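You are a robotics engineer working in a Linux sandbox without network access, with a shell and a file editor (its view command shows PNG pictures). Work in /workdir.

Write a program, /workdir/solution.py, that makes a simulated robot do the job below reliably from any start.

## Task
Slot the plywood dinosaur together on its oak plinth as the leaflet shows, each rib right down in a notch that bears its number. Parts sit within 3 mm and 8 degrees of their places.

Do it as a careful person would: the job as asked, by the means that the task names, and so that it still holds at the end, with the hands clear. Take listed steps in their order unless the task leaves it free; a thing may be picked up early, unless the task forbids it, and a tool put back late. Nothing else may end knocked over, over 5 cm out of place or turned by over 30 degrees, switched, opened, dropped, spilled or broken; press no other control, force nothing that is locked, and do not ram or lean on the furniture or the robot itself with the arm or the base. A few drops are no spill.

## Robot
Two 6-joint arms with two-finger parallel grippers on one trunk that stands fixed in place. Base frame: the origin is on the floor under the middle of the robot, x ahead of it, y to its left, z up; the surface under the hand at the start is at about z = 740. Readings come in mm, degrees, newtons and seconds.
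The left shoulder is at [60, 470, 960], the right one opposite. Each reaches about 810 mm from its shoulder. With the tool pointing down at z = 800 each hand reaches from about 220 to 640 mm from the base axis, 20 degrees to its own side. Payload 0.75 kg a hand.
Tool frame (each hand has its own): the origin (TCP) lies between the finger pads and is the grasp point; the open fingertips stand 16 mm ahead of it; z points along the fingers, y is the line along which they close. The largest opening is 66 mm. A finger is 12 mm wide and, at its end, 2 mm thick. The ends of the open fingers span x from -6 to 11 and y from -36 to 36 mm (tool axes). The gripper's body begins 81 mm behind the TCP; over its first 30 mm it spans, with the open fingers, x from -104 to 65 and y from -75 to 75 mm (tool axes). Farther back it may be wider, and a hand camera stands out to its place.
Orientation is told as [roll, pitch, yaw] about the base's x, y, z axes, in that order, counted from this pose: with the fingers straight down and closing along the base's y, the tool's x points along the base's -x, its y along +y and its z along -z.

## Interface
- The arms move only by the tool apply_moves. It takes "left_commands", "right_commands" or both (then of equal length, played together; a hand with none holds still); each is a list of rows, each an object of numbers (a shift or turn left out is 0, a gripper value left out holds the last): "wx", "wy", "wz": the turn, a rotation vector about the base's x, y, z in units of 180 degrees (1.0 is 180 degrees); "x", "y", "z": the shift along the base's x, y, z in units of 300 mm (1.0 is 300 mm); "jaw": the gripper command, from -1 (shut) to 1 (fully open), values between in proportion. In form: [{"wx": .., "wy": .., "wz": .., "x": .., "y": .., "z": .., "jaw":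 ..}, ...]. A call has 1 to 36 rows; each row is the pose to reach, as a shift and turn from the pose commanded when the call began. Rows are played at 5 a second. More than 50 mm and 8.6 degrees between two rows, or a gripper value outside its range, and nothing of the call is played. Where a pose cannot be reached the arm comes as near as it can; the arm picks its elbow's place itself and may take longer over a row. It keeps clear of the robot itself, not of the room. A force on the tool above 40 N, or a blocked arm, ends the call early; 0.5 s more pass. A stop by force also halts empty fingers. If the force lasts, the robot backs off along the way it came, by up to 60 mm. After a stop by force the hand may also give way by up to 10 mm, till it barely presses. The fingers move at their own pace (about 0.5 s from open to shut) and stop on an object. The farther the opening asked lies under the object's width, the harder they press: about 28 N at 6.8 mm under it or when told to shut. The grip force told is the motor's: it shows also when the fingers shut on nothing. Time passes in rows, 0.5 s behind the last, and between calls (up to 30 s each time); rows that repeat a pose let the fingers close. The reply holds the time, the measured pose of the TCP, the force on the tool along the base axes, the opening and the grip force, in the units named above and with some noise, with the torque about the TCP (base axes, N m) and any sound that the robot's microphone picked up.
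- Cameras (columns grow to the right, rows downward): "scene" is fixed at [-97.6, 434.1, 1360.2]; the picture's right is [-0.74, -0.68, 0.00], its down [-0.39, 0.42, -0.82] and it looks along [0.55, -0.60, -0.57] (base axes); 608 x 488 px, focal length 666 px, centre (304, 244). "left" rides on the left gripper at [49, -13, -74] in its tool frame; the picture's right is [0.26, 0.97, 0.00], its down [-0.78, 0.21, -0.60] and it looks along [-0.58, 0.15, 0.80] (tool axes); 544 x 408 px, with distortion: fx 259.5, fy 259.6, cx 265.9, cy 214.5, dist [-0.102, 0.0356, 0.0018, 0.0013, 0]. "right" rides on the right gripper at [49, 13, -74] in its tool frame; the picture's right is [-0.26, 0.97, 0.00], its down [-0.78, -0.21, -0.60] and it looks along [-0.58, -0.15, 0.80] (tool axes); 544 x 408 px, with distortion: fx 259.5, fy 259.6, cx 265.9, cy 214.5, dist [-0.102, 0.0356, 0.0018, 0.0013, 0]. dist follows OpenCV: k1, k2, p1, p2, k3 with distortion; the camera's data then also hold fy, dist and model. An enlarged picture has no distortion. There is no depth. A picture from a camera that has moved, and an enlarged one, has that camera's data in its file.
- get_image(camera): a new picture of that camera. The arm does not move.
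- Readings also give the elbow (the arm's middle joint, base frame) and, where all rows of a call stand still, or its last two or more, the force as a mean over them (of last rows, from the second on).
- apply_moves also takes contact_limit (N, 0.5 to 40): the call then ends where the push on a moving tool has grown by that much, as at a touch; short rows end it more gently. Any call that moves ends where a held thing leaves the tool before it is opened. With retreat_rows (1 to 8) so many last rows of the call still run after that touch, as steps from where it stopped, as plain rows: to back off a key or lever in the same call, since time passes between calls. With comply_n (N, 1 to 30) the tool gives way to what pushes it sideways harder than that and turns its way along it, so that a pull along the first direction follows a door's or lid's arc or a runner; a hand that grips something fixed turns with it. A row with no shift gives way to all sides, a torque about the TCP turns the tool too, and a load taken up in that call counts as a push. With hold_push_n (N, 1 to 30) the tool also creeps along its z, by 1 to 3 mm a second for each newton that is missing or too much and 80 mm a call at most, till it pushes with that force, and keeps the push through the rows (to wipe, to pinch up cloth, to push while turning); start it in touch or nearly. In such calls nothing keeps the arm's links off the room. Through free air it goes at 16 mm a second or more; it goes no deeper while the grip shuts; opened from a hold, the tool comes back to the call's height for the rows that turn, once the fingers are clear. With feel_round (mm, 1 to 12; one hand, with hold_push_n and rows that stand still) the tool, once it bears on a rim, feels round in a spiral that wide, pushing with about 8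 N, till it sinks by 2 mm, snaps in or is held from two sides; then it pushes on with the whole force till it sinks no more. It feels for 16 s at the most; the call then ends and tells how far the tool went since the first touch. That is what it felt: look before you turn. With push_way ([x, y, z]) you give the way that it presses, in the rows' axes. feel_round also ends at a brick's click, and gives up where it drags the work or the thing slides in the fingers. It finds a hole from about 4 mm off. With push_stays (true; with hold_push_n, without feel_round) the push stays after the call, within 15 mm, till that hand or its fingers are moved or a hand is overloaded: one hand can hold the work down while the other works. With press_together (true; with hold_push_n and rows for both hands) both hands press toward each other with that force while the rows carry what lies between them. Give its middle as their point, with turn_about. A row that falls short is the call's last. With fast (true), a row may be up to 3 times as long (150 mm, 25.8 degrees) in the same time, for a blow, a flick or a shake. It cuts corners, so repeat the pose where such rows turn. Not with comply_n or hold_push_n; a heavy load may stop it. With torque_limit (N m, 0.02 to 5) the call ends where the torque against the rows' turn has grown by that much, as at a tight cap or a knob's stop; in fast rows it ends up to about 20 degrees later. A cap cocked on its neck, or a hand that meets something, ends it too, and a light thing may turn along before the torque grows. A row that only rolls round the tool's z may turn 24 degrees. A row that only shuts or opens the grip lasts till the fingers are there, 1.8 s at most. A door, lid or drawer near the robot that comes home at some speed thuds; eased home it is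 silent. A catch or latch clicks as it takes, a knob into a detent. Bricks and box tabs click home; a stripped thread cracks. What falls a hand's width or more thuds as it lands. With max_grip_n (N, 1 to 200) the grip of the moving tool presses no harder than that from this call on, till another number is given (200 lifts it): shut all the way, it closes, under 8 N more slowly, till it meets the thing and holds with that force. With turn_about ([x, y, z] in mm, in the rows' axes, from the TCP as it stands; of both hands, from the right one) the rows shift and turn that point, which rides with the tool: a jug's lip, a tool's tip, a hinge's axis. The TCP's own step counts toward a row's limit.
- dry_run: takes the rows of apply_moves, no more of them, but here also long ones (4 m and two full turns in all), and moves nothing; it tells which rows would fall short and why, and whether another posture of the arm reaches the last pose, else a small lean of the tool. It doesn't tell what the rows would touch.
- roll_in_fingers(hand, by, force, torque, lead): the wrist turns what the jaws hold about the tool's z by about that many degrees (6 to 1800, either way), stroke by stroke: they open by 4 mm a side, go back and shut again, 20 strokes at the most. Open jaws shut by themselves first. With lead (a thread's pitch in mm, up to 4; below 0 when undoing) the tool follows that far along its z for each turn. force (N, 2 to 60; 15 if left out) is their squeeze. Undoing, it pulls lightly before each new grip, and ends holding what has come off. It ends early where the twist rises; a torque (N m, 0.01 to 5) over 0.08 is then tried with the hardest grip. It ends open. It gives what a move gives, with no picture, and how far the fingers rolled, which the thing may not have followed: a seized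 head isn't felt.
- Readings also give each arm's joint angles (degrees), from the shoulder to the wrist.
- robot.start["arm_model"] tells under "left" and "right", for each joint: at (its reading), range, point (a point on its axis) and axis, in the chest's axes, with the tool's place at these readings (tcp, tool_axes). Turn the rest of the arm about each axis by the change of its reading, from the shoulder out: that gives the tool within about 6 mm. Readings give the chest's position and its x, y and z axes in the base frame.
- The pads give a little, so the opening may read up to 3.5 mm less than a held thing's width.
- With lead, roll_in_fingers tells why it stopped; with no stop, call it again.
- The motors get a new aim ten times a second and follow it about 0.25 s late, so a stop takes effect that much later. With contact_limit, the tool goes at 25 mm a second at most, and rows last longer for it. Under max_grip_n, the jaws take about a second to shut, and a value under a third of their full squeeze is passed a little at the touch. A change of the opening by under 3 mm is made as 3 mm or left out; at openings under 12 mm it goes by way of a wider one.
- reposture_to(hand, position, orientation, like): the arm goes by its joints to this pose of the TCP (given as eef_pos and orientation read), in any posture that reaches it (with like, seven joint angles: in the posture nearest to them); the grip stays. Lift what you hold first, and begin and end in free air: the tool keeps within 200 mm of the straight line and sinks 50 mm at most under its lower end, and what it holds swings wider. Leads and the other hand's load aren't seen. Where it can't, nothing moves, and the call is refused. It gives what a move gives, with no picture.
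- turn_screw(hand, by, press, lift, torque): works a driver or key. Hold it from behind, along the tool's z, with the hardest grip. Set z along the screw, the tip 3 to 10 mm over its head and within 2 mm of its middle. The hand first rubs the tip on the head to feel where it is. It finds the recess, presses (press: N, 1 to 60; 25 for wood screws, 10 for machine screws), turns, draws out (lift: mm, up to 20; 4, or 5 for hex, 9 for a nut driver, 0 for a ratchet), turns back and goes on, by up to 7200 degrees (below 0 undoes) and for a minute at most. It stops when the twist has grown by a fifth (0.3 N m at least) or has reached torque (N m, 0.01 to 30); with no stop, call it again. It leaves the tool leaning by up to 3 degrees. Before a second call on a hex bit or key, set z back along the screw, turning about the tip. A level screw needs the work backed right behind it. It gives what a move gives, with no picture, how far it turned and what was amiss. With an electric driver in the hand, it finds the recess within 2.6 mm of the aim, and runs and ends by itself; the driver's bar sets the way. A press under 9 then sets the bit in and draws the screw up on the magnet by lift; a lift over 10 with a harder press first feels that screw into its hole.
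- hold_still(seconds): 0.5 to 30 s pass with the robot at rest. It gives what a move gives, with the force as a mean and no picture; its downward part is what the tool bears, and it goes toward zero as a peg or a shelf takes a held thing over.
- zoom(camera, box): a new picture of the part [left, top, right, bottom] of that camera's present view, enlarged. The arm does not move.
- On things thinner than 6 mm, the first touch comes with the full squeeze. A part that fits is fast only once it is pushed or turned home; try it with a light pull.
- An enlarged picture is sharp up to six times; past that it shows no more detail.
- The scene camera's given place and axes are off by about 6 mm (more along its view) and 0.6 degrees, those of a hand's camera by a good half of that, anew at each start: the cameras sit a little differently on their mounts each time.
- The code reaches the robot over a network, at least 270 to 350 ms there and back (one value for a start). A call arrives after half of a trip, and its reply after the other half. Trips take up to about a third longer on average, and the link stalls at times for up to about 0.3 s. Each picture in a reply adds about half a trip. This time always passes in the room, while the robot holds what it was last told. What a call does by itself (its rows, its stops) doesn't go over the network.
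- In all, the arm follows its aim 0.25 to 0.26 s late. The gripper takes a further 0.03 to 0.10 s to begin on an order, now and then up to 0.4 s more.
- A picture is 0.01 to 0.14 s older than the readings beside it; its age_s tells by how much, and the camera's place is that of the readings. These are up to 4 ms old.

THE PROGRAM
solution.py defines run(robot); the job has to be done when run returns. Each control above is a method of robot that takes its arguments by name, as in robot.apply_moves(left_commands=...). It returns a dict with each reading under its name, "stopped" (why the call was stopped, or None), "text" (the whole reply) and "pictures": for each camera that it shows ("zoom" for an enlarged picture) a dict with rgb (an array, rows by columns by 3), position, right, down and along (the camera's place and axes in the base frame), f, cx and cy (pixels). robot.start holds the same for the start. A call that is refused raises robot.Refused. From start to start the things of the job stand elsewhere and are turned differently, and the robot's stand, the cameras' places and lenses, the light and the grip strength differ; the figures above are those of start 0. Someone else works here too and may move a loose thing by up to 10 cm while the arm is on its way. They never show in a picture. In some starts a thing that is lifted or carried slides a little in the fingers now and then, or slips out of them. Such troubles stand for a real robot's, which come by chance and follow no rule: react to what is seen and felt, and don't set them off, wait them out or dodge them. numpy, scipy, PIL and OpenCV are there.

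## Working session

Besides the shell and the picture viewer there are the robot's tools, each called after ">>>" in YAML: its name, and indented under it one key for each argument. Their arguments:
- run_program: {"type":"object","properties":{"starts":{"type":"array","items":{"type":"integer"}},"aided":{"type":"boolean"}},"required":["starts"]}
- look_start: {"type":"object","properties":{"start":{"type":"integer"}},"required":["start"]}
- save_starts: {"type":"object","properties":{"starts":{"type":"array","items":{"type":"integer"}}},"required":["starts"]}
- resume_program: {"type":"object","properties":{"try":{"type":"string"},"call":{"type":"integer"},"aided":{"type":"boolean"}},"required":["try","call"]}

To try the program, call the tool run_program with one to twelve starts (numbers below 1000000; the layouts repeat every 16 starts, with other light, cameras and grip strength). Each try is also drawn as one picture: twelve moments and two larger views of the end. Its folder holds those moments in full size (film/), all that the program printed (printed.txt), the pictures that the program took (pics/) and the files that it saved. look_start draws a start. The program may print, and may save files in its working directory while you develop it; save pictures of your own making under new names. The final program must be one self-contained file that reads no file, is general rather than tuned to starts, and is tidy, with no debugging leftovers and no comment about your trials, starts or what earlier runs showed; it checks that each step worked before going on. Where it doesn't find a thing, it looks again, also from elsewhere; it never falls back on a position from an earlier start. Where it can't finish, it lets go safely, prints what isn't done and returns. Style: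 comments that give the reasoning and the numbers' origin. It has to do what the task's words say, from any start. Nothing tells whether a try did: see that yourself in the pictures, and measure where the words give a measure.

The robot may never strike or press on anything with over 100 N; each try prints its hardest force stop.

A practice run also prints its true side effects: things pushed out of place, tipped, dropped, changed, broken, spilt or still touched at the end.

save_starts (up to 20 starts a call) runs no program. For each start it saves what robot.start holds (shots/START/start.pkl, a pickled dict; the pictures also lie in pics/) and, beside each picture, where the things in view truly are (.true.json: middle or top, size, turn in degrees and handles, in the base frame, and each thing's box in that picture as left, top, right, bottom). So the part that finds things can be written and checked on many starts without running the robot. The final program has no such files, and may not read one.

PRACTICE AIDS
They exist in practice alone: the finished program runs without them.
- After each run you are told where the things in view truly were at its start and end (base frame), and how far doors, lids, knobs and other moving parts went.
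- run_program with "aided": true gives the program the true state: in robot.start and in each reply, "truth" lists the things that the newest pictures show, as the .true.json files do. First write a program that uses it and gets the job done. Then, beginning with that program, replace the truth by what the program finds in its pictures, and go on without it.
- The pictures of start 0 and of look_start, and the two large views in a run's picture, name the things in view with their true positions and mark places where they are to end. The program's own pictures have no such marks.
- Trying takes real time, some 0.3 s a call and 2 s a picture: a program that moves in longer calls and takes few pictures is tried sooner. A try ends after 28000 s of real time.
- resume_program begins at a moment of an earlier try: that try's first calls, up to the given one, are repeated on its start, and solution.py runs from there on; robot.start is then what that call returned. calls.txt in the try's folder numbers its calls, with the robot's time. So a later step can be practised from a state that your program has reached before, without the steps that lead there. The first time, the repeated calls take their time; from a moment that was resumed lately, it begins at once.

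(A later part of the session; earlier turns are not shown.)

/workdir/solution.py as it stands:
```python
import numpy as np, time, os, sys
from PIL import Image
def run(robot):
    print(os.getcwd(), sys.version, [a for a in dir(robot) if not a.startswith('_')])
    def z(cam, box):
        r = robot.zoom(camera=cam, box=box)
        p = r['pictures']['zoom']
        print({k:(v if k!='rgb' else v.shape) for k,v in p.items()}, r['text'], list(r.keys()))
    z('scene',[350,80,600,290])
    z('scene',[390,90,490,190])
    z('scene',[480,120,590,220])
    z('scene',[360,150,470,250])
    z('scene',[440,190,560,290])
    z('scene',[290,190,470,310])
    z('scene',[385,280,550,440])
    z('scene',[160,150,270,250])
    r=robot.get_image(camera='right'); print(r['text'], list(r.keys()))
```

>>> run_program:
  starts: [1]
  aided: true

```text
start 1: the program ran to its end; ended at 4 s after 9 calls; force stops 0; side effects: none; picture: runs/002_start1/film.png
truly, at the start (base frame, mm): oak plinth middle [404.0, -183.0, 751.0], turned -88.0 degrees; leg frame middle [535.0, 105.0, 796.0], turned 0.0 degrees; leg frame middle [535.0, -545.0, 796.0], turned 0.0 degrees; dinosaur backbone middle [515.0, -229.0, 785.0], turned -90.0 degrees; size one rib middle [325.0, 105.0, 778.0], turned 0.0 degrees; size two rib middle [295.0, -545.0, 783.0], turned 0.0 degrees; size three rib middle [415.0, 105.0, 787.0], turned 0.0 degrees; size four rib middle [385.0, -545.0, 792.0], turned 0.0 degrees; size five rib middle [385.0, 105.0, 796.0], turned 0.0 degrees; size six rib middle [505.0, -545.0, 801.0], turned 0.0 degrees; size seven rib middle [475.0, 105.0, 805.0], turned 0.0 degrees; size seven rib middle [445.0, -545.0, 805.0], turned 0.0 degrees; size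 six rib middle [505.0, 105.0, 801.0], turned 0.0 degrees; size five rib middle [475.0, -545.0, 796.0], turned 0.0 degrees; size four rib middle [445.0, 105.0, 792.0], turned 0.0 degrees; size three rib middle [415.0, -545.0, 787.0], turned 0.0 degrees
truly, at the end (base frame, mm): oak plinth middle [404.0, -183.0, 751.0], turned -88.0 degrees; leg frame middle [535.0, 105.0, 796.0], turned 0.0 degrees; leg frame middle [535.0, -545.0, 796.0], turned 0.0 degrees; dinosaur backbone middle [515.0, -229.0, 785.0], turned -90.0 degrees; size one rib middle [325.0, 105.0, 778.0], turned 0.0 degrees; size two rib middle [295.0, -545.0, 783.0], turned 0.0 degrees; size three rib middle [415.0, 105.0, 787.0], turned 0.0 degrees; size four rib middle [385.0, -545.0, 792.0], turned 0.0 degrees; size five rib middle [385.0, 105.0, 796.0], turned 0.0 degrees; size six rib middle [505.0, -545.0, 801.0], turned 0.0 degrees; size seven rib middle [475.0, 105.0, 805.0], turned 0.0 degrees; size seven rib middle [445.0, -545.0, 805.0], turned 0.0 degrees; size six rib middle [505.0, 105.0, 801.0], turned 0.0 degrees; size five rib middle [475.0, -545.0, 796.0], turned 0.0 degrees; size four rib middle [445.0, 105.0, 792.0], turned 0.0 degrees; size three rib middle [415.0, -545.0, 787.0], turned 0.0 degrees
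d', 'text', '4.88 times; it has an f, cx and cy of its own', 'truth', 'pictures']
{'position': array([-178.8, -766.7, 1402.1]), 'right': array([ 0.7285, -0.685 ,  0.    ]), 'down': array([-0.3996, -0.425 , -0.8122]), 'along': array([ 0.5564,  0.5917, -0.5834]), 'f': 2513.4, 'cx': -823.3, 'cy': 605.1, 'age_s': 0.048, 'rgb': (488, 608, 3)} 4.88 times; it has an f, cx and cy of its own ['stopped', 'text', '4.88 times; it has an f, cx and cy of its own', 'truth', 'pictures']
{'position': array([-178.8, -766.7, 1402.1]), 'right': array([ 0.7285, -0.685 ,  0.    ]), 'down': array([-0.3996, -0.425 , -0.8122]), 'along': array([ 0.5564,  0.5917, -0.5834]), 'f': 2513.4, 'cx': -237.7, 'cy': 458.7, 'age_s': 0.051, 'rgb': (488, 608, 3)} 4.88 times; it has an f, cx and cy of its own ['stopped', 'text', '4.88 times; it has an f, cx and cy of its own', 'truth', 'pictures']
{'position': array([-178.8, -766.7, 1402.1]), 'right': array([ 0.7285, -0.685 ,  0.    ]), 'down': array([-0.3996, -0.425 , -0.8122]), 'along': array([ 0.5564,  0.5917, -0.5834]), 'f': 2513.4, 'cx': -652.5, 'cy': 263.5, 'age_s': 0.041, 'rgb': (488, 608, 3)} 4.88 times; it has an f, cx and cy of its own ['stopped', 'text', '4.88 times; it has an f, cx and cy of its own', 'truth', 'pictures']
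{'position': array([-178.8, -766.7, 1402.1]), 'right': array([ 0.7285, -0.685 ,  0.    ]), 'down': array([-0.3996, -0.425 , -0.8122]), 'along': array([ 0.5564,  0.5917, -0.5834]), 'f': 1739.7, 'cx': 47.3, 'cy': 223.7, 'age_s': 0.035, 'rgb': (488, 608, 3)} 3.38 times; it has an f, cx and cy of its own ['stopped', 'text', '3.38 times; it has an f, cx and cy of its own', 'truth', 'pictures']
{'position': array([-178.8, -766.7, 1402.1]), 'right': array([ 0.7285, -0.685 ,  0.    ]), 'down': array([-0.3996, -0.425 , -0.8122]), 'along': array([ 0.5564,  0.5917, -0.5834]), 'f': 1570.9, 'cx': -194.7, 'cy': -109.8, 'age_s': 0.035, 'rgb': (488, 608, 3)} 3.05 times; it has an f, cx and cy of its own ['stopped', 'text', '3.05 times; it has an f, cx and cy of its own', 'truth', 'pictures']
{'position': array([-178.8, -766.7, 1402.1]), 'right': array([ 0.7285, -0.685 ,  0.    ]), 'down': array([-0.3996, -0.425 , -0.8122]), 'along': array([ 0.5564,  0.5917, -0.5834]), 'f': 2513.4, 'cx': 738.3, 'cy': 458.7, 'age_s': 0.038, 'rgb': (488, 608, 3)} 4.88 times; it has an f, cx and cy of its own ['stopped', 'text', '4.88 times; it has an f, cx and cy of its own', 'truth', 'pictures']
taken ['stopped', 'text', 'taken', 'truth', 'pictures']
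```

```bash
cd /workdir; ls -R runs/002_start1; head -c 600 runs/002_start1/printed.txt; cat runs/002_start1/calls.txt; cat > mont.py <<'EOF'
import sys
from PIL import Image, ImageDraw
def mont(files,out,cols=2,scale=1.0,label=True):
    ims=[Image.open(f).convert('RGB') for f in files]
    if scale!=1: ims=[i.resize((int(i.width*scale),int(i.height*scale)),Image.LANCZOS) for i in ims]
    w=max(i.width for i in ims);h=max(i.height for i in ims)
    rows=(len(ims)+cols-1)//cols
    m=Image.new('RGB',(w*cols,h*rows))
    for k,(i,f) in enumerate(zip(ims,files)):
        if label: ImageDraw.Draw(i).text((3,3),f.split('/')[-1],fill=(255,255,0))
        m.paste(i,((k%cols)*w,(k//cols)*h))
    m.save(out)
if __name__=='__main__':
    mont(sys.argv[4:],sys.argv[1],int(sys.argv[2]),float(sys.argv[3]))
EOF
python3 mont.py /tmp/a.png 2 1 $(ls runs/002_start1/pics/*zoom*.png | sed -n 2,5p); python3 mont.py /tmp/b.png 2 1 $(ls runs/002_start1/pics/*zoom*.png | sed -n '1p;6,8p')
```

```text
runs/002_start1:
calls.txt
film
film.png
pics
printed.txt
solution.py

runs/002_start1/film:
00_0s.png
01_0s.png
02_0s.png
03_0s.png
04_0s.png
05_0s.png
06_4s.png
07_4s.png
08_4s.png
09_4s.png
10_4s.png
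11_4s.png

runs/002_start1/pics:
000_left.json
000_left.png
000_right.json
000_right.png
000_scene.json
000_scene.png
001_zoom.json
001_zoom.png
002_zoom.json
002_zoom.png
003_zoom.json
003_zoom.png
004_zoom.json
004_zoom.png
005_zoom.json
005_zoom.png
006_zoom.json
006_zoom.png
007_zoom.json
007_zoom.png
008_zoom.json
008_zoom.png
009_right.json
009_right.png
/workdir/runs/002_start1 3.13.15 (main, Aug  5 2026, 12:25:43) [GCC 15.3.0] ['Refused', 'start']
{'position': array([-178.8, -766.7, 1402.1]), 'right': array([ 0.7285, -0.685 ,  0.    ]), 'down': array([-0.3996, -0.425 , -0.8122]), 'along': array([ 0.5564,  0.5917, -0.5834]), 'f': 1196.9, 'cx': -93.4, 'cy': 381.1, 'age_s': 0.041, 'rgb': (488, 608, 3)} 2.32 times; it has an f, cx and cy of its own ['stopped', 'text', '2.32 times; it has an f, cx and cy of its own', 'truth', 'pictures']
{'position': array([-178.8, -766.7, 1402.1]), 'right': array([ 0.7285, -0.685 ,  0.    ]), 'down': array([-0.31 0.2 s zoom
2 0.6 s zoom
3 1.1 s zoom
4 1.6 s zoom
5 2.1 s zoom
6 2.5 s zoom
7 3.0 s zoom
8 3.5 s zoom
9 4.1 s get_image
```

View /tmp/a.png

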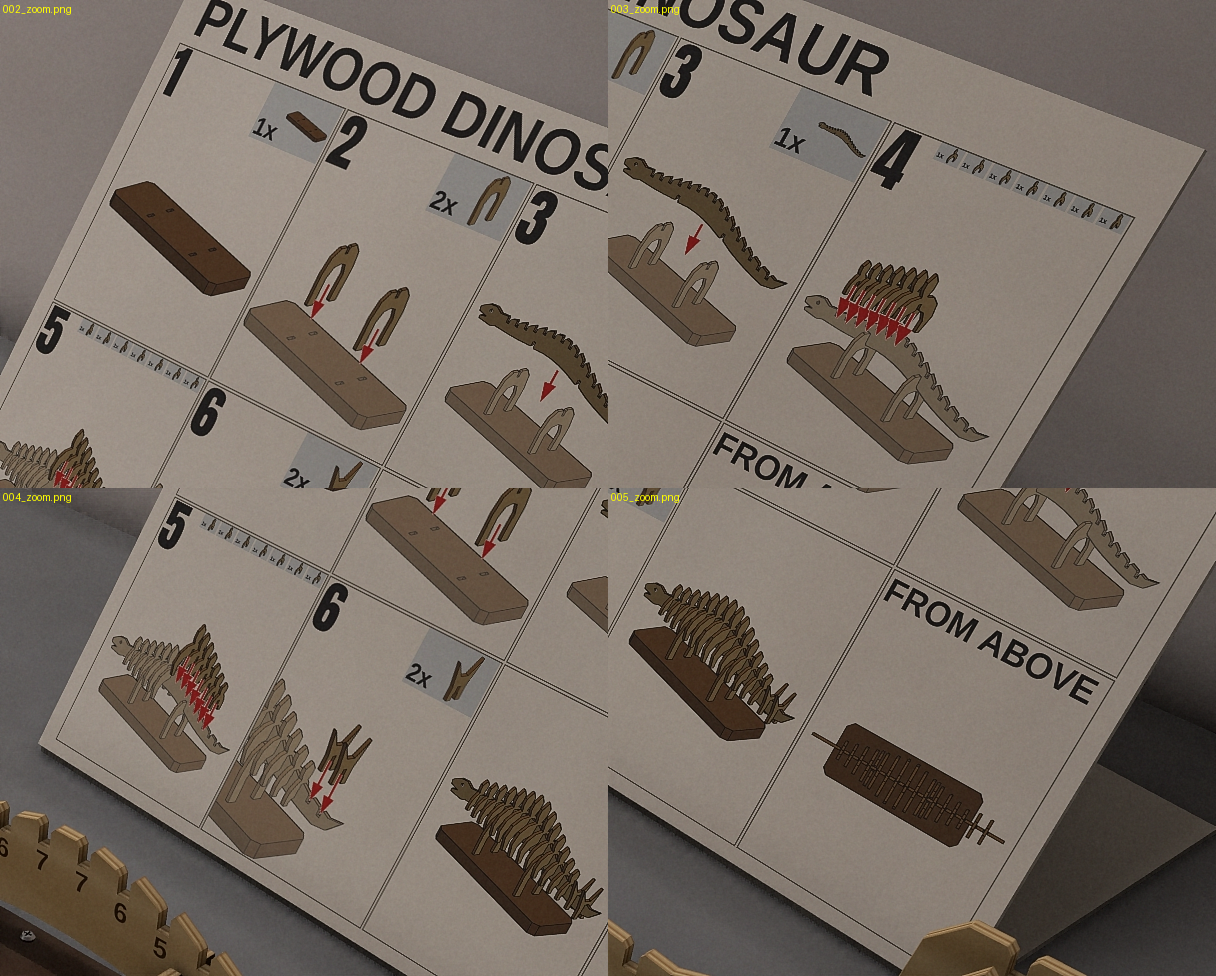

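View /tmp/b.png

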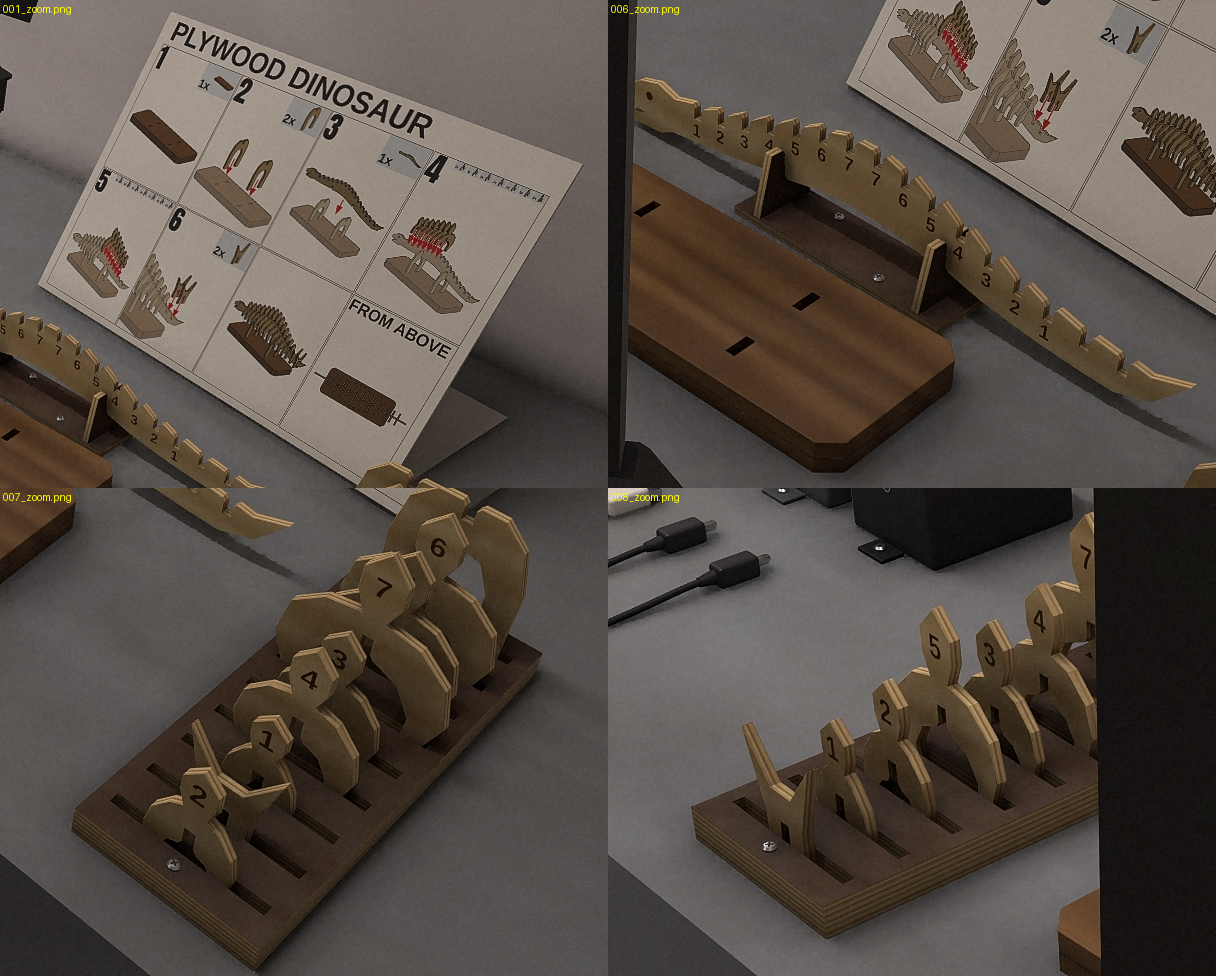

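```bash
cd /workdir; mkdir -p dev; cat > dev/base0.py <<'EOF'
import numpy as np, time, os, sys, pickle
from scipy.spatial.transform import Rotation as Rot
R0=np.diag([-1.,1,-1])
def rotv(v): return Rot.from_rotvec(v).as_matrix()
def rx(d): return rotv([np.radians(d),0,0])
def ry(d): return rotv([0,np.radians(d),0])
def rz(d): return rotv([0,0,np.radians(d)])
class Bot:
    def __init__(s,robot):
        s.robot=robot; s.r=dict(robot.start); s.log=[]; s.jaw={'left':1,'right':1}
    def upd(s,r,tag=''):
        s.r.update({k:v for k,v in r.items()})
        s.log.append((tag,{k:v for k,v in r.items() if k!='pictures'}))
        return r
    def pose(s,h):
        return np.array(s.r[h+'_eef_pos']), Rot.from_euler('xyz',s.r[h+'_orientation'],degrees=True).as_matrix()@R0
    def rel(s,h,d,w=(0,0,0),jaw=None,step=40,hold=1,**kw):
        d=np.array(d,float); w=np.array(w,float)
        n=int(max(1,np.ceil(np.linalg.norm(d)/step),np.ceil(np.degrees(np.linalg.norm(w))/8)))
        rows=[]
        for i in list(range(1,n+1))+[n]*hold:
            a=d*i/n/300; b=w*i/n/np.pi
            row=dict(x=a[0],y=a[1],z=a[2],wx=b[0],wy=b[1],wz=b[2])
            row={k:float(v) for k,v in row.items()}
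            if jaw is not None: row['jaw']=jaw
            rows.append(row)
        t=time.time()
        r=s.robot.apply_moves(**{h+'_commands':rows},**kw)
        s.upd(r,'move'); s.dt=time.time()-t
        return r
    def go(s,h,p,R,n=1,**kw):
        for _ in range(n):
            p0,R1=s.pose(h)
            r=s.rel(h,np.array(p)-p0,Rot.from_matrix(R@R1.T).as_rotvec(),**kw)
            p0,R1=s.pose(h)
            print(h,'err',np.round(p0-p,1),np.round(Rot.from_matrix(R1@R.T).as_rotvec(degrees=True),1),'F',s.r[h+'_force'],r['stopped'],'t',s.r['t'],'real %.1f'%s.dt)
        return r
    def zoom(s,c,box):
        t=time.time(); r=s.robot.zoom(camera=c,box=box); s.log.append(('zoom',r.get('truth'))); print('zoom real %.1f'%(time.time()-t)); return r
    def img(s,c):
        t=time.time(); r=s.robot.get_image(camera=c); s.log.append(('img',r.get('truth'))); print('img real %.1f'%(time.time()-t)); return r
EOF
cat dev/base0.py > solution.py; cat >> solution.py <<'EOF'
def run(robot):
    b=Bot(robot)
    r=b.go('right',[400,-180,950],R0)
    print(r['text']); print(list(r.keys()), list(r.get('pictures',{}).keys()))
    b.go('right',[400,-180,950],R0,n=4)
    b.img('right')
    # small steps
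    for d in [(1,0,0)]*6+[(-1,0,0)]*10+[(0,1,0)]*6+[(0,-1,0)]*10+[(0,0,1)]*6+[(0,0,-1)]*10:
        p0,R1=b.pose('right')
        b.rel('right',d,hold=0)
        p1,R2=b.pose('right')
        print(d,np.round(p1-p0,1),np.round(Rot.from_matrix(R2@R1.T).as_rotvec(degrees=True),2),b.r['right_force'],b.r['right_joint angles'],b.r['t'],round(b.dt,2))
    b.go('right',[440,-180,860],ry(-25)@R0,n=2)
    b.img('right')
    b.zoom('right',[0,0,544,408])
    b.zoom('right',[136,102,408,306])
    b.go('right',[440,-180,860],ry(-25)@R0,jaw=-0.8,hold=3)
    b.img('right')
    b.zoom('right',[200,160,336,262])
    pickle.dump(b.log,open('log.pkl','wb'))
EOF
```

```text
(no output)
```

>>> run_program:
  starts: [0]
  aided: true

```text
start 0: the program ran to its end; ended at 66 s after 62 calls; force stops 0; side effects: none; picture: runs/003_start0/film.png
truly, at the start (base frame, mm): oak plinth middle [410.0, -139.0, 751.0], turned 90.0 degrees; leg frame middle [535.0, 155.0, 796.0], turned 0.0 degrees; leg frame middle [535.0, -495.0, 796.0], turned 0.0 degrees; dinosaur backbone middle [515.0, -179.0, 785.0], turned -90.0 degrees; size one rib middle [325.0, 155.0, 778.0], turned 0.0 degrees; size two rib middle [295.0, -495.0, 783.0], turned 0.0 degrees; size three rib middle [415.0, 155.0, 787.0], turned 0.0 degrees; size four rib middle [385.0, -495.0, 792.0], turned 0.0 degrees; size five rib middle [385.0, 155.0, 796.0], turned 0.0 degrees; size six rib middle [505.0, -495.0, 801.0], turned 0.0 degrees; size seven rib middle [475.0, 155.0, 805.0], turned 0.0 degrees; size seven rib middle [445.0, -495.0, 805.0], turned 0.0 degrees; size six rib middle [505.0, 155.0, 801.0], turned 0.0 degrees; size five rib middle [475.0, -495.0, 796.0], turned 0.0 degrees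; size four rib middle [445.0, 155.0, 792.0], turned 0.0 degrees; size three rib middle [415.0, -495.0, 787.0], turned 0.0 degrees
truly, at the end (base frame, mm): oak plinth middle [410.0, -139.0, 751.0], turned 90.0 degrees; leg frame middle [535.0, 155.0, 796.0], turned 0.0 degrees; leg frame middle [535.0, -495.0, 796.0], turned 0.0 degrees; dinosaur backbone middle [515.0, -179.0, 785.0], turned -90.0 degrees; size one rib middle [325.0, 155.0, 778.0], turned 0.0 degrees; size two rib middle [295.0, -495.0, 783.0], turned 0.0 degrees; size three rib middle [415.0, 155.0, 787.0], turned 0.0 degrees; size four rib middle [385.0, -495.0, 792.0], turned 0.0 degrees; size five rib middle [385.0, 155.0, 796.0], turned 0.0 degrees; size six rib middle [505.0, -495.0, 801.0], turned 0.0 degrees; size seven rib middle [475.0, 155.0, 805.0], turned 0.0 degrees; size seven rib middle [445.0, -495.0, 805.0], turned 0.0 degrees; size six rib middle [505.0, 155.0, 801.0], turned 0.0 degrees; size five rib middle [475.0, -495.0, 796.0], turned 0.0 degrees; size four rib middle [445.0, 155.0, 792.0], turned 0.0 degrees; size three rib middle [415.0, -495.0, 787.0], turned 0.0 degrees
[-0.1  0.1 -0. ] [4.1, 5.0, 0.2] [40.9, 19.2, 0.0, 84.9, -0.1, 76.0, 40.9] 38.2 0.46
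(0, -1, 0) [ 0.5 -1.  -0.1] [0. 0. 0.] [4.7, 6.0, 0.9] [40.8, 19.1, 0.0, 85.0, -0.1, 75.9, 40.8] 39.3 0.59
(0, -1, 0) [ 0.5 -1.8 -1.3] [-0.1  0.1  0. ] [6.2, 4.5, 0.4] [40.6, 19.1, 0.0, 85.3, -0.1, 75.8, 40.6] 40.3 0.48
(0, -1, 0) [ 0.2 -0.4  0.1] [0. 0. 0.] [5.3, 5.4, -0.2] [40.5, 19.1, 0.0, 85.3, -0.1, 75.8, 40.5] 41.4 0.48
(0, 0, 1) [-0.1 -0.1  0. ] [0. 0. 0.] [4.7, 3.6, -0.4] [40.5, 19.1, 0.0, 85.4, -0.1, 75.8, 40.5] 42.4 0.47
(0, 0, 1) [ 0.  -0.1  0.1] [0. 0. 0.] [3.3, 2.9, -1.5] [40.5, 19.0, 0.0, 85.4, -0.1, 75.8, 40.5] 43.5 0.45
(0, 0, 1) [-0.3 -0.6  0.3] [-0.1  0.1  0. ] [2.4, 2.9, -1.8] [40.5, 19.0, 0.0, 85.4, -0.1, 76.0, 40.5] 44.5 0.59
(0, 0, 1) [ 0.  -0.1  0.2] [0. 0. 0.] [4.5, 3.8, -1.3] [40.5, 19.0, 0.0, 85.4, -0.1, 76.0, 40.4] 45.6 0.48
(0, 0, 1) [-0.8 -0.9  0.3] [-0.2  0.1  0. ] [1.3, 0.7, -3.1] [40.5, 18.9, 0.0, 85.4, -0.1, 76.3, 40.4] 46.6 0.47
(0, 0, 1) [-0.4 -0.5  0.5] [-0.1  0.2  0. ] [-0.6, -0.2, -3.3] [40.5, 18.9, 0.0, 85.3, -0.1, 76.5, 40.4] 47.7 0.48
(0, 0, -1) [0.2 0.  0.7] [ 0.1 -0.1 -0. ] [-0.3, 1.1, -3.4] [40.5, 18.9, 0.0, 85.3, -0.1, 76.5, 40.4] 48.8 0.48
(0, 0, -1) [0.2 0.1 0.4] [0. 0. 0.] [3.8, 2.3, -1.5] [40.4, 18.8, 0.0, 85.3, -0.1, 76.5, 40.4] 49.8 0.6
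(0, 0, -1) [0.5 0.6 0.1] [ 0.2 -0.2 -0. ] [5.4, 3.3, 0.2] [40.4, 18.8, 0.0, 85.3, -0.1, 76.3, 40.4] 50.8 0.47
(0, 0, -1) [0.2 0.1 0.1] [-0.  -0.1 -0. ] [4.3, 4.0, 0.2] [40.4, 18.8, 0.0, 85.3, -0.1, 76.2, 40.4] 51.9 0.47
(0, 0, -1) [0.5 0.5 0.1] [ 0.2 -0.1 -0. ] [5.0, 3.7, 0.8] [40.4, 18.7, 0.0, 85.3, -0.1, 76.0, 40.4] 53.0 0.49
(0, 0, -1) [ 0.6  0.2 -0.6] [ 0.2 -0.2  0. ] [4.1, 4.5, 0.1] [40.4, 18.7, 0.0, 85.5, -0.1, 75.6, 40.4] 54.1 0.48
(0, 0, -1) [ 0.  -0.1 -0.2] [ 0.  -0.1 -0. ] [5.2, 4.6, 2.0] [40.4, 18.7, 0.0, 85.6, -0.1, 75.5, 40.4] 55.1 0.6
(0, 0, -1) [-0.6 -0.7 -2. ] [-0.   0.1  0. ] [4.8, 4.9, 0.6] [40.4, 18.7, 0.0, 86.0, -0.1, 75.2, 40.4] 56.2 0.45
(0, 0, -1) [ 0.  -0.2 -0.4] [0. 0. 0.] [5.8, 4.5, 0.7] [40.4, 18.6, 0.0, 86.1, -0.1, 75.0, 40.4] 57.3 0.5
(0, 0, -1) [ 0.2  0.2 -0.1] [ 0.1 -0.1  0. ] [3.0, 2.9, 0.3] [40.4, 18.6, 0.0, 86.2, -0.1, 74.9, 40.4] 58.3 0.48
right err [-1.1 -1.  12.9] [ 0.9 -1.2  0.5] F [0.9, 0.9, 2.2] None t 60.3 real 0.9
right err [-1.5 -2.  -3.9] [-0.3  0.1 -0. ] F [-4.2, -4.8, -0.1] None t 61.5 real 0.7
img real 0.8
zoom real 0.7
zoom real 0.7
right err [-0.3 -0.8 -2. ] [-0.2  0.1 -0.3] F [-3.7, -3.8, 0.6] None t 64.7 real 0.8
img real 0.6
zoom real 0.6
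```

```bash
cd /workdir; head -70 runs/003_start0/printed.txt; ls runs/003_start0/pics; python3 mont.py /tmp/a.png 2 1 $(ls runs/003_start0/pics/*.png | tail -6)
```

```text
right err [-3.4  2.9 -2.1] [0.  0.3 0. ] F [3.8, 3.3, 0.8] None t 1.9 real 1.0
t: 1.9
left_eef_pos: [316.5, 158.7, 1064.3]
left_orientation: [0.6, 0.5, -0.1]
left_force: [-0.6, 0.2, -1.0]
left_ft_torque: [-0.05, -0.01, 0.01]
left_finger_gap: 65.9
left_gripper_force: 0.0
left_joint angles: [50.5, 9.1, 0.0, 77.5, 0.0, 94.1, 50.4]
left_elbow: [127.9, 388.0, 1246.9]
right_eef_pos: [396.6, -177.1, 947.9]
right_orientation: [0.0, 0.3, 0.0]
right_force: [3.8, 3.3, 0.8]
right_ft_torque: [-0.11, 0.06, 0.0]
right_finger_gap: 65.9
right_gripper_force: 0.0
right_joint angles: [40.9, 19.6, 0.0, 84.8, 0.2, 75.9, 40.8]
right_elbow: [178.1, -367.1, 1223.2]
right joints allow a turn about the tool's z of: [130.0, -210.0]
chest position: [0.1, -0.0, 960.0]
chest axes: [[1.0, 0.0, 0.0], [0.0, 1.0, 0.0], [0.0, 0.0, 1.0]]
['stopped', 'text', 't', 'left_eef_pos', 'left_orientation', 'left_force', 'left_ft_torque', 'left_finger_gap', 'left_gripper_force', 'left_joint angles', 'left_elbow', 'right_eef_pos', 'right_orientation', 'right_force', 'right_ft_torque', 'right_finger_gap', 'right_gripper_force', 'right_joint angles', 'right_elbow', "right joints allow a turn about the tool's z of", 'chest position', 'chest axes', 'truth', 'pictures'] []
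right err [ 0.1 -1.9 -2. ] [-0.1  0.4  0. ] F [2.3, 2.0, -0.9] None t 3.2 real 0.6
right err [ 0.2 -2.  -1.8] [0.  0.4 0. ] F [-1.3, -1.5, -2.7] None t 4.4 real 0.6
right err [ 0.  -0.9 -1.2] [-0.2  0.1  0. ] F [-0.8, -0.6, -1.4] None t 5.7 real 0.6
right err [-0.1 -0.4 -0.6] [-0.1  0.1  0. ] F [-1.9, -1.6, -2.7] None t 6.9 real 0.7
img real 0.5
(1, 0, 0) [0.5 0.3 1. ] [ 0.  -0.1 -0. ] [-2.4, -1.1, -3.0] [40.4, 19.5, 0.0, 84.5, 0.0, 76.1, 40.4] 8.5 0.53
(1, 0, 0) [1.3 0.7 1.7] [ 0.2 -0.2  0. ] [-2.0, -1.9, -2.2] [40.4, 19.5, 0.0, 84.2, 0.0, 76.1, 40.4] 9.5 0.46
(1, 0, 0) [ 0.3 -0.1  0.6] [ 0.1 -0.1  0. ] [-2.5, -2.7, -2.8] [40.4, 19.5, 0.0, 84.1, 0.0, 76.1, 40.3] 10.6 0.47
(1, 0, 0) [0.9 0.2 1.3] [0. 0. 0.] [-4.0, -2.6, -1.6] [40.3, 19.5, 0.0, 83.9, 0.0, 76.3, 40.2] 11.7 0.45
(1, 0, 0) [ 1.9 -0.1  2. ] [ 0.2 -0.3  0. ] [-4.1, -3.0, -1.8] [40.1, 19.5, 0.0, 83.5, 0.0, 76.4, 40.1] 12.8 0.58
(1, 0, 0) [0.3 0.1 0.3] [0. 0. 0.] [-4.2, -2.9, -2.2] [40.1, 19.5, 0.0, 83.4, 0.0, 76.4, 40.0] 13.9 0.47
(-1, 0, 0) [ 0.6 -0.4  0.2] [ 0.1 -0.1  0. ] [-3.1, -2.5, -2.2] [40.0, 19.5, 0.0, 83.4, 0.0, 76.4, 40.0] 15.0 0.49
(-1, 0, 0) [0.1 0.1 0.1] [0. 0. 0.] [-1.2, -0.8, -0.7] [40.0, 19.5, 0.0, 83.3, 0.0, 76.4, 40.0] 16.0 0.44
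(-1, 0, 0) [0. 0. 0.] [0. 0. 0.] [1.3, 1.0, 0.4] [40.0, 19.5, 0.0, 83.3, 0.0, 76.4, 40.0] 17.1 0.45
(-1, 0, 0) [-0.4 -0.3 -0.5] [-0.1  0.1 -0. ] [3.8, 1.7, 1.6] [40.1, 19.5, 0.0, 83.5, 0.0, 76.4, 40.0] 18.1 0.56
(-1, 0, 0) [-1.   0.8 -0.2] [0. 0. 0.] [2.6, 2.1, 0.2] [40.2, 19.5, 0.0, 83.5, 0.0, 76.4, 40.1] 19.2 0.46
(-1, 0, 0) [-0.6 -0.5 -0.7] [-0.1  0.1 -0. ] [5.4, 3.0, 1.1] [40.2, 19.5, 0.0, 83.7, -0.1, 76.4, 40.1] 20.3 0.52
(-1, 0, 0) [-1.5  0.2 -1.7] [-0.1  0.2 -0. ] [4.4, 3.1, 1.2] [40.3, 19.4, 0.0, 84.0, -0.1, 76.2, 40.3] 21.4 0.48
(-1, 0, 0) [-1.1 -0.1 -1.2] [-0.2  0.1 -0. ] [4.9, 4.6, 1.4] [40.5, 19.4, 0.0, 84.3, -0.1, 76.2, 40.4] 22.4 0.46
(-1, 0, 0) [-0.3  0.  -0.3] [0. 0. 0.] [4.4, 4.0, 1.3] [40.5, 19.4, 0.0, 84.4, -0.1, 76.1, 40.4] 23.5 0.61
(-1, 0, 0) [-1.9  0.5 -0.9] [-0.1  0.2 -0. ] [5.2, 5.0, 0.5] [40.7, 19.4, 0.0, 84.6, -0.1, 76.1, 40.6] 24.5 0.47
(0, 1, 0) [-0.7  0.3 -0.1] [0. 0. 0.] [5.7, 3.4, -0.1] [40.8, 19.4, 0.0, 84.6, -0.1, 76.1, 40.7] 25.6 0.47
(0, 1, 0) [-0.8  0.7  0.1] [0. 0. 0.] [2.3, 2.6, 0.7] [40.9, 19.3, 0.0, 84.7, -0.1, 76.1, 40.8] 26.7 0.47
(0, 1, 0) [-0.2  0.3  0.2] [0. 0. 0.] [0.4, 0.0, -1.5] [40.9, 19.3, 0.0, 84.7, -0.1, 76.1, 40.9] 27.8 0.49
(0, 1, 0) [-0.1  0.4  0. ] [-0.  -0.1 -0. ] [-1.0, -1.5, -1.4] [41.0, 19.3, 0.0, 84.6, -0.1, 76.1, 40.9] 28.8 0.58
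(0, 1, 0) [-0.1  0.5  0.3] [0.1 0.  0. ] [-2.2, -0.9, -2.9] [41.0, 19.3, 0.0, 84.6, -0.1, 76.1, 41.0] 29.9 0.49
(0, 1, 0) [-0.4  0.6  0.7] [ 0.  -0.1  0. ] [-1.7, -1.8, -1.9] [41.1, 19.3, 0.0, 84.5, -0.1, 76.1, 41.1] 31.0 0.45
(0, -1, 0) [-0.1  0.4  0.3] [0. 0. 0.] [-2.0, -1.9, -1.7] [41.2, 19.3, 0.0, 84.5, -0.1, 76.1, 41.1] 32.0 0.46
(0, -1, 0) [0.3 0.1 0.1] [0.1 0.  0.1] [0.3, 0.8, -0.2] [41.2, 19.3, 0.0, 84.5, -0.1, 76.1, 41.1] 33.1 0.45
(0, -1, 0) [0.  0.  0.1] [ 0.  -0.1  0. ] [1.9, 1.3, 0.0] [41.2, 19.2, 0.0, 84.5, -0.1, 76.1, 41.1] 34.1 0.58
(0, -1, 0) [ 0.2 -0.3  0. ] [-0.  -0.  -0.1] [3.6, 4.0, 0.6] [41.1, 19.2, 0.0, 84.5, -0.1, 76.1, 41.1] 35.1 0.44
(0, -1, 0) [ 0.1 -0.2  0.1] [0. 0. 0.] [4.4, 2.9, 1.2] [41.1, 19.2, 0.0, 84.5, -0.1, 76.1, 41.0] 36.2 0.44
(0, -1, 0) [-0.4 -1.1 -0.9] [-0.1  0.2 -0. ] [4.8, 5.1, 1.4] [41.0, 19.2, 0.0, 84.7, -0.1, 76.0, 41.0] 37.2 0.69
(0, -1, 0) [-0.1 -1.1 -1.1] [-0.1  0.1 -0. ] [4.1, 5.0, 0.2] [40.9, 19.2, 0.0, 84.9, -0.1, 76.0, 40.9] 38.2 0.46
(0, -1, 0) [ 0.5 -1.  -0.1] [0. 0. 0.] [4.7, 6.0, 0.9] [40.8, 19.1, 0.0, 85.0, -0.1, 75.9, 40.8] 39.3 0.59
(0, -1, 0) [ 0.5 -1.8 -1.3] [-0.1  0.1  0. ] [6.2, 4.5, 0.4] [40.6, 19.1, 0.0, 85.3, -0.1, 75.8, 40.6] 40.3 0.48
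(0, -1, 0) [ 0.2 -0.4  0.1] [0. 0. 0.] [5.3, 5.4, -0.2] [40.5, 19.1, 0.0, 85.3, -0.1, 75.8, 40.5] 41.4 0.48
(0, 0, 1) [-0.1 -0.1  0. ] [0. 0. 0.] [4.7, 3.6, -0.4] [40.5, 19.1, 0.0, 85.4, -0.1, 75.8, 40.5] 42.4 0.47
(0, 0, 1) [ 0.  -0.1  0.1] [0. 0. 0.] [3.3, 2.9, -1.5] [40.5, 19.0, 0.0, 85.4, -0.1, 75.8, 40.5] 43.5 0.45
(0, 0, 1) [-0.3 -0.6  0.3] [-0.1  0.1  0. ] [2.4, 2.9, -1.8] [40.5, 19.0, 0.0, 85.4, -0.1, 76.0, 40.5] 44.5 0.59
(0, 0, 1) [ 0.  -0.1  0.2] [0. 0. 0.] [4.5, 3.8, -1.3] [40.5, 19.0, 0.0, 85.4, -0.1, 76.0, 40.4] 45.6 0.48
(0, 0, 1) [-0.8 -0.9  0.3] [-0.2  0.1  0. ] [1.3, 0.7, -3.1] [40.5, 18.9, 0.0, 85.4, -0.1, 76.3, 40.4] 46.6 0.47
(0, 0, 1) [-0.4 -0.5  0.5] [-0.1  0.2  0. ] [-0.6, -0.2, -3.3] [40.5, 18.9, 0.0, 85.3, -0.1, 76.5, 40.4] 47.7 0.48
(0, 0, -1) [0.2 0.  0.7] [ 0.1 -0.1 -0. ] [-0.3, 1.1, -3.4] [40.5, 18.9, 0.0, 85.3, -0.1, 76.5, 40.4] 48.8 0.48
(0, 0, -1) [0.2 0.1 0.4] [0. 0. 0.] [3.8, 2.3, -1.5] [40.4, 18.8, 0.0, 85.3, -0.1, 76.5, 40.4] 49.8 0.6
(0, 0, -1) [0.5 0.6 0.1] [ 0.2 -0.2 -0. ] [5.4, 3.3, 0.2] [40.4, 18.8, 0.0, 85.3, -0.1, 76.3, 40.4] 50.8 0.47
(0, 0, -1) [0.2 0.1 0.1] [-0.  -0.1 -0. ] [4.3, 4.0, 0.2] [40.4, 18.8, 0.0, 85.3, -0.1, 76.2, 40.4] 51.9 0.47
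(0, 0, -1) [0.5 0.5 0.1] [ 0.2 -0.1 -0. ] [5.0, 3.7, 0.8] [40.4, 18.7, 0.0, 85.3, -0.1, 76.0, 40.4] 53.0 0.49
000_left.json
000_left.png
000_right.json
000_right.png
000_scene.json
000_scene.png
007_right.json
007_right.png
068_right.json
068_right.png
069_zoom.json
069_zoom.png
070_zoom.json
070_zoom.png
072_right.json
072_right.png
073_zoom.json
073_zoom.png
```

View /tmp/a.png

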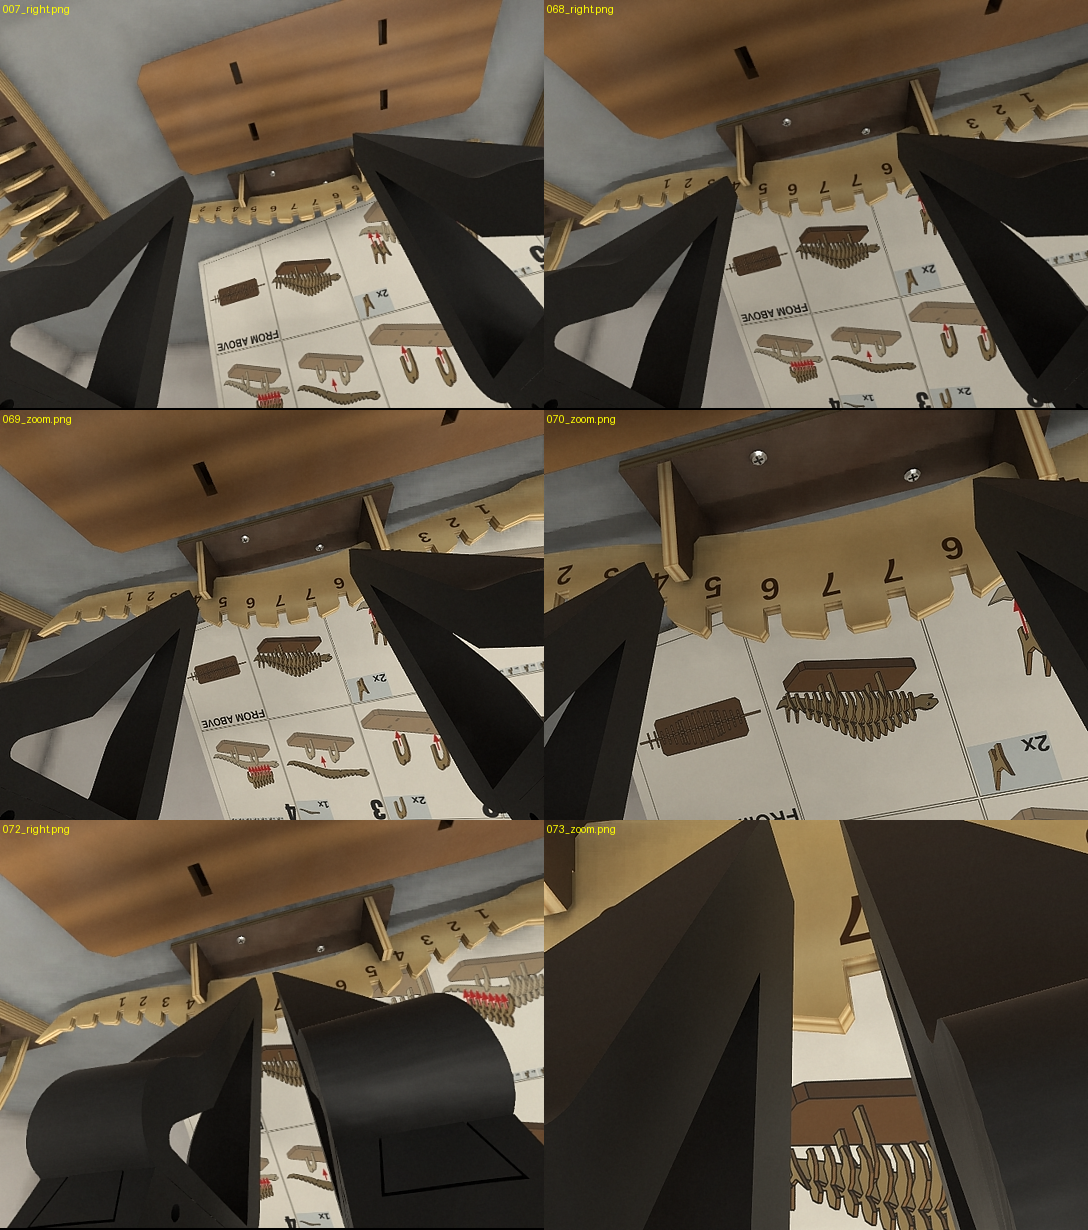

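```bash
cd /workdir; cat > dev/base1.py <<'EOF'
import numpy as np, time, os, sys, pickle, cv2
from scipy.spatial.transform import Rotation as Rot
np.set_printoptions(precision=2,suppress=True,linewidth=200)
R0=np.diag([-1.,1,-1])
def rotv(v): return cv2.Rodrigues(np.asarray(v,float))[0]
def logr(R): return Rot.from_matrix(R).as_rotvec()
def rx(d): return rotv([np.radians(d),0,0])
def ry(d): return rotv([0,np.radians(d),0])
def rz(d): return rotv([0,0,np.radians(d)])
def T(p=(0,0,0),R=np.eye(3)):
    M=np.eye(4); M[:3,:3]=R; M[:3,3]=p; return M
def inv(M): return T(-M[:3,:3].T@M[:3,3],M[:3,:3].T)
def ortho(R):
    u,_,v=np.linalg.svd(R); return u@v
def unit(v): v=np.asarray(v,float); return v/np.linalg.norm(v)
def diff(A,B): return np.r_[A[:3,3]-B[:3,3],logr(A[:3,:3]@B[:3,:3].T)]
def camT(p): return T(p['position'],ortho(np.array([p['right'],p['down'],p['along']]).T))
J6=[0,1,3,4,5,6]
class Chain:
    def __init__(s,m,chest):
        s.q0=np.radians(m['at'])[J6]; s.lim=np.radians(m['range'])[J6]
        s.p=np.array(m['point'])[J6]+chest; s.a=np.array([unit(m['axis'][j]) for j in J6])
        s.M=T(np.array(m['tcp'])+chest,ortho(np.array(m['tool_axes']).T))
    def fk(s,q,jac=False):
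        G=np.eye(4); P=[];A=[]
        for j in range(6):
            P.append(G[:3,:3]@s.p[j]+G[:3,3]); A.append(G[:3,:3]@s.a[j])
            R=rotv(s.a[j]*(q[j]-s.q0[j])); G=G@T(s.p[j]-R@s.p[j],R)
        G=G@s.M
        if not jac: return G
        A=np.array(A); return G,np.vstack([np.cross(A,G[:3,3]-np.array(P)).T,A.T])
    def ik(s,M,q):
        q=np.array(q); W=np.array([1,1,1,200,200,200.])
        for _ in range(60):
            G,J=s.fk(q,True); e=diff(M,G)*W; J=J*W[:,None]
            if np.abs(e).max()<1e-3: break
            d=np.linalg.solve(J.T@J+np.eye(6)*4,J.T@e); d*=min(1,0.3/np.abs(d).max())
            q=np.clip(q+d,s.lim[:,0],s.lim[:,1])
        return q,np.abs(e).max()
class Bot:
    def __init__(s,robot):
        s.robot=robot; s.r=dict(robot.start); s.log=[]; s.pics=[]
        s.ch={h:Chain(robot.start['arm_model'][h],np.array([0,0,960.])) for h in('left','right')}
        s.cmd={h:s.pose(h) for h in s.ch}
        s.TC={h:inv(s.pose(h))@camT(robot.start['pictures'][h]) for h in s.ch}
    def upd(s,r,tag=''):
        s.r.update(r)
        s.log.append((tag,{k:v for k,v in r.items() if k!='pictures'},{h:c.copy() for h,c in s.cmd.items()}))
        return r
    def pose(s,h):
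        return T(s.r[h+'_eef_pos'],Rot.from_euler('xyz',s.r[h+'_orientation'],degrees=True).as_matrix()@R0)
    def q(s,h): return s.ch[h].ik(s.pose(h),np.radians(s.r[h+'_joint angles'])[J6])[0]
    def play(s,h,poses,jaw=None,tag='move',**kw):
        for k in range(0,len(poses),36):
            rows=[]
            for M in poses[k:k+36]:
                d=diff(M,s.cmd[h]); row=dict(zip(('x','y','z','wx','wy','wz'),map(float,np.r_[d[:3]/300,d[3:]/np.pi])))
                if jaw is not None: row['jaw']=jaw
                rows.append(row)
            r=s.robot.apply_moves(**{h+'_commands':rows},**kw)
            s.cmd[h]=M; s.upd(r,tag)
            if r['stopped']: print('STOP',r['stopped']); s.cmd[h]=s.pose(h); break
        return r
    def line(s,A,B,step=40,ang=8):
        d=diff(B,A); n=int(max(1,np.ceil(np.linalg.norm(d[:3])/step),np.ceil(np.degrees(np.linalg.norm(d[3:]))/ang)))
        return [T(A[:3,3]+d[:3]*i/n,rotv(d[3:]*i/n)@A[:3,:3]) for i in range(1,n+1)]
    def go(s,h,M,hold=1,fix=0,step=40,**kw):
        q,e=s.ch[h].ik(M,s.q(h))
        if e>1: print('UNREACH',h,M[:3,3],e)
        r=s.play(h,s.line(s.cmd[h],M,step)+[M]*hold,**kw)
        for _ in range(fix):
            d=diff(M,s.pose(h)); C=s.cmd[h]; C=T(C[:3,3]+d[:3],rotv(d[3:])@C[:3,:3])
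            r=s.play(h,s.line(s.cmd[h],C)+[C]*hold,**kw)
        d=diff(s.pose(h),M); print(h,'go',M[:3,3],'err',d[:3],np.degrees(d[3:]),'F',s.r[h+'_force'],'gap',s.r[h+'_finger_gap'],'t',s.r['t'])
        return r
    def keep(s,r,c,name):
        p=dict(list(r['pictures'].values())[0]); p['cam']=c; p['name']=name; p['truth']=r.get('truth'); p['read']={k:v for k,v in s.r.items() if k.startswith(('left','right'))}
        s.pics.append(p); return p
    def zoom(s,c,box,name=''): return s.keep(s.robot.zoom(camera=c,box=[float(v) for v in box]),c,name)
    def img(s,c,name=''): return s.keep(s.robot.get_image(camera=c),c,name)
    def look(s,h,target,along,dist,down):
        z=unit(along); x=unit(np.cross(down,z)); C=T(np.array(target)-dist*z,np.array([x,np.cross(z,x),z]).T)
        return C@inv(s.TC[h])
    def save(s): pickle.dump(dict(log=s.log,pics=s.pics,start={k:v for k,v in s.robot.start.items()}),open('log.pkl','wb'))
EOF
cat dev/base1.py > solution.py; cat >> solution.py <<'EOF'
def run(robot):
    b=Bot(robot); h='right'; ch=b.ch[h]
    M=T([410,-170,930],R0)
    b.go(h,M); q0=ch.ik(M,b.q(h))[0]
    amp=np.radians([1.5,3,2,3,3,3])
    seq=[1,.75,.5,.25,0,-.25,-.5,-.75,-1,-1,-.75,-.5,-.25,0,.25,.5,.75,1,1,-1,1,0,0,0]
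    for k,a in enumerate(seq):
        qc=q0+amp*a*np.array([1,1,-1,1,1,1])
        b.play(h,b.line(b.cmd[h],ch.fk(qc))+[ch.fk(qc)]*2,tag='id')
        print(a,'lag',np.degrees(qc-b.q(h)),'q',np.degrees(b.q(h)-q0),b.r['right_force'],b.r['t'])
        p=b.img(h,'id%d'%k)
    # geometry: plinth from above
    b.go(h,b.look(h,[440,-139,762],[0.05,0,-1],260,[1,0,0])); b.img(h,'plinth'); b.zoom(h,[0,0,544,408],'plinthz')
    # backbone from the front
    for y in(-60,-180,-300):
        b.go(h,b.look(h,[515,y,815],[1,0,-0.75],170,[0,0,1])); b.zoom(h,[0,0,544,408],'bb%d'%y)
        b.zoom(h,[60,40,332,244],'bba%d'%y); b.zoom(h,[230,0,502,204],'bbb%d'%y)
    b.go(h,T([400,-300,1000],R0))
    # rack
    for yaw in(-90,):
        b.go(h,T([415,-495,960],rz(yaw)@R0)); b.img(h,'rack'); b.zoom(h,[136,0,408,204],'rackz')
        b.go(h,T([445,-495,900],rz(yaw)@R0),jaw=-0.5,hold=3); b.img(h,'rack2'); b.zoom(h,[170,30,370,180],'rackz2')
    b.go(h,T([380,-400,1000],R0),jaw=1)
    b.go(h,b.look(h,[400,-495,850],[1,0,-1],220,[0,0,1])); b.img(h,'rackf'); b.zoom(h,[136,30,408,234],'rackfz')
    # fingers seen from the left hand
    b.go(h,T([350,-60,960],rz(-90)@R0),jaw=-0.5)
    b.go('left',b.look('left',[350,-60,1010],[0,-1,-0.15],260,[0,0,1])); b.img('left','fing'); b.zoom('left',[200,130,336,232],'fingz')
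    b.go(h,T([350,-60,960],R0)); b.img('left','fing2'); b.zoom('left',[200,130,336,232],'fingz2')
    b.save()
EOF
```

```text
(no output)
```

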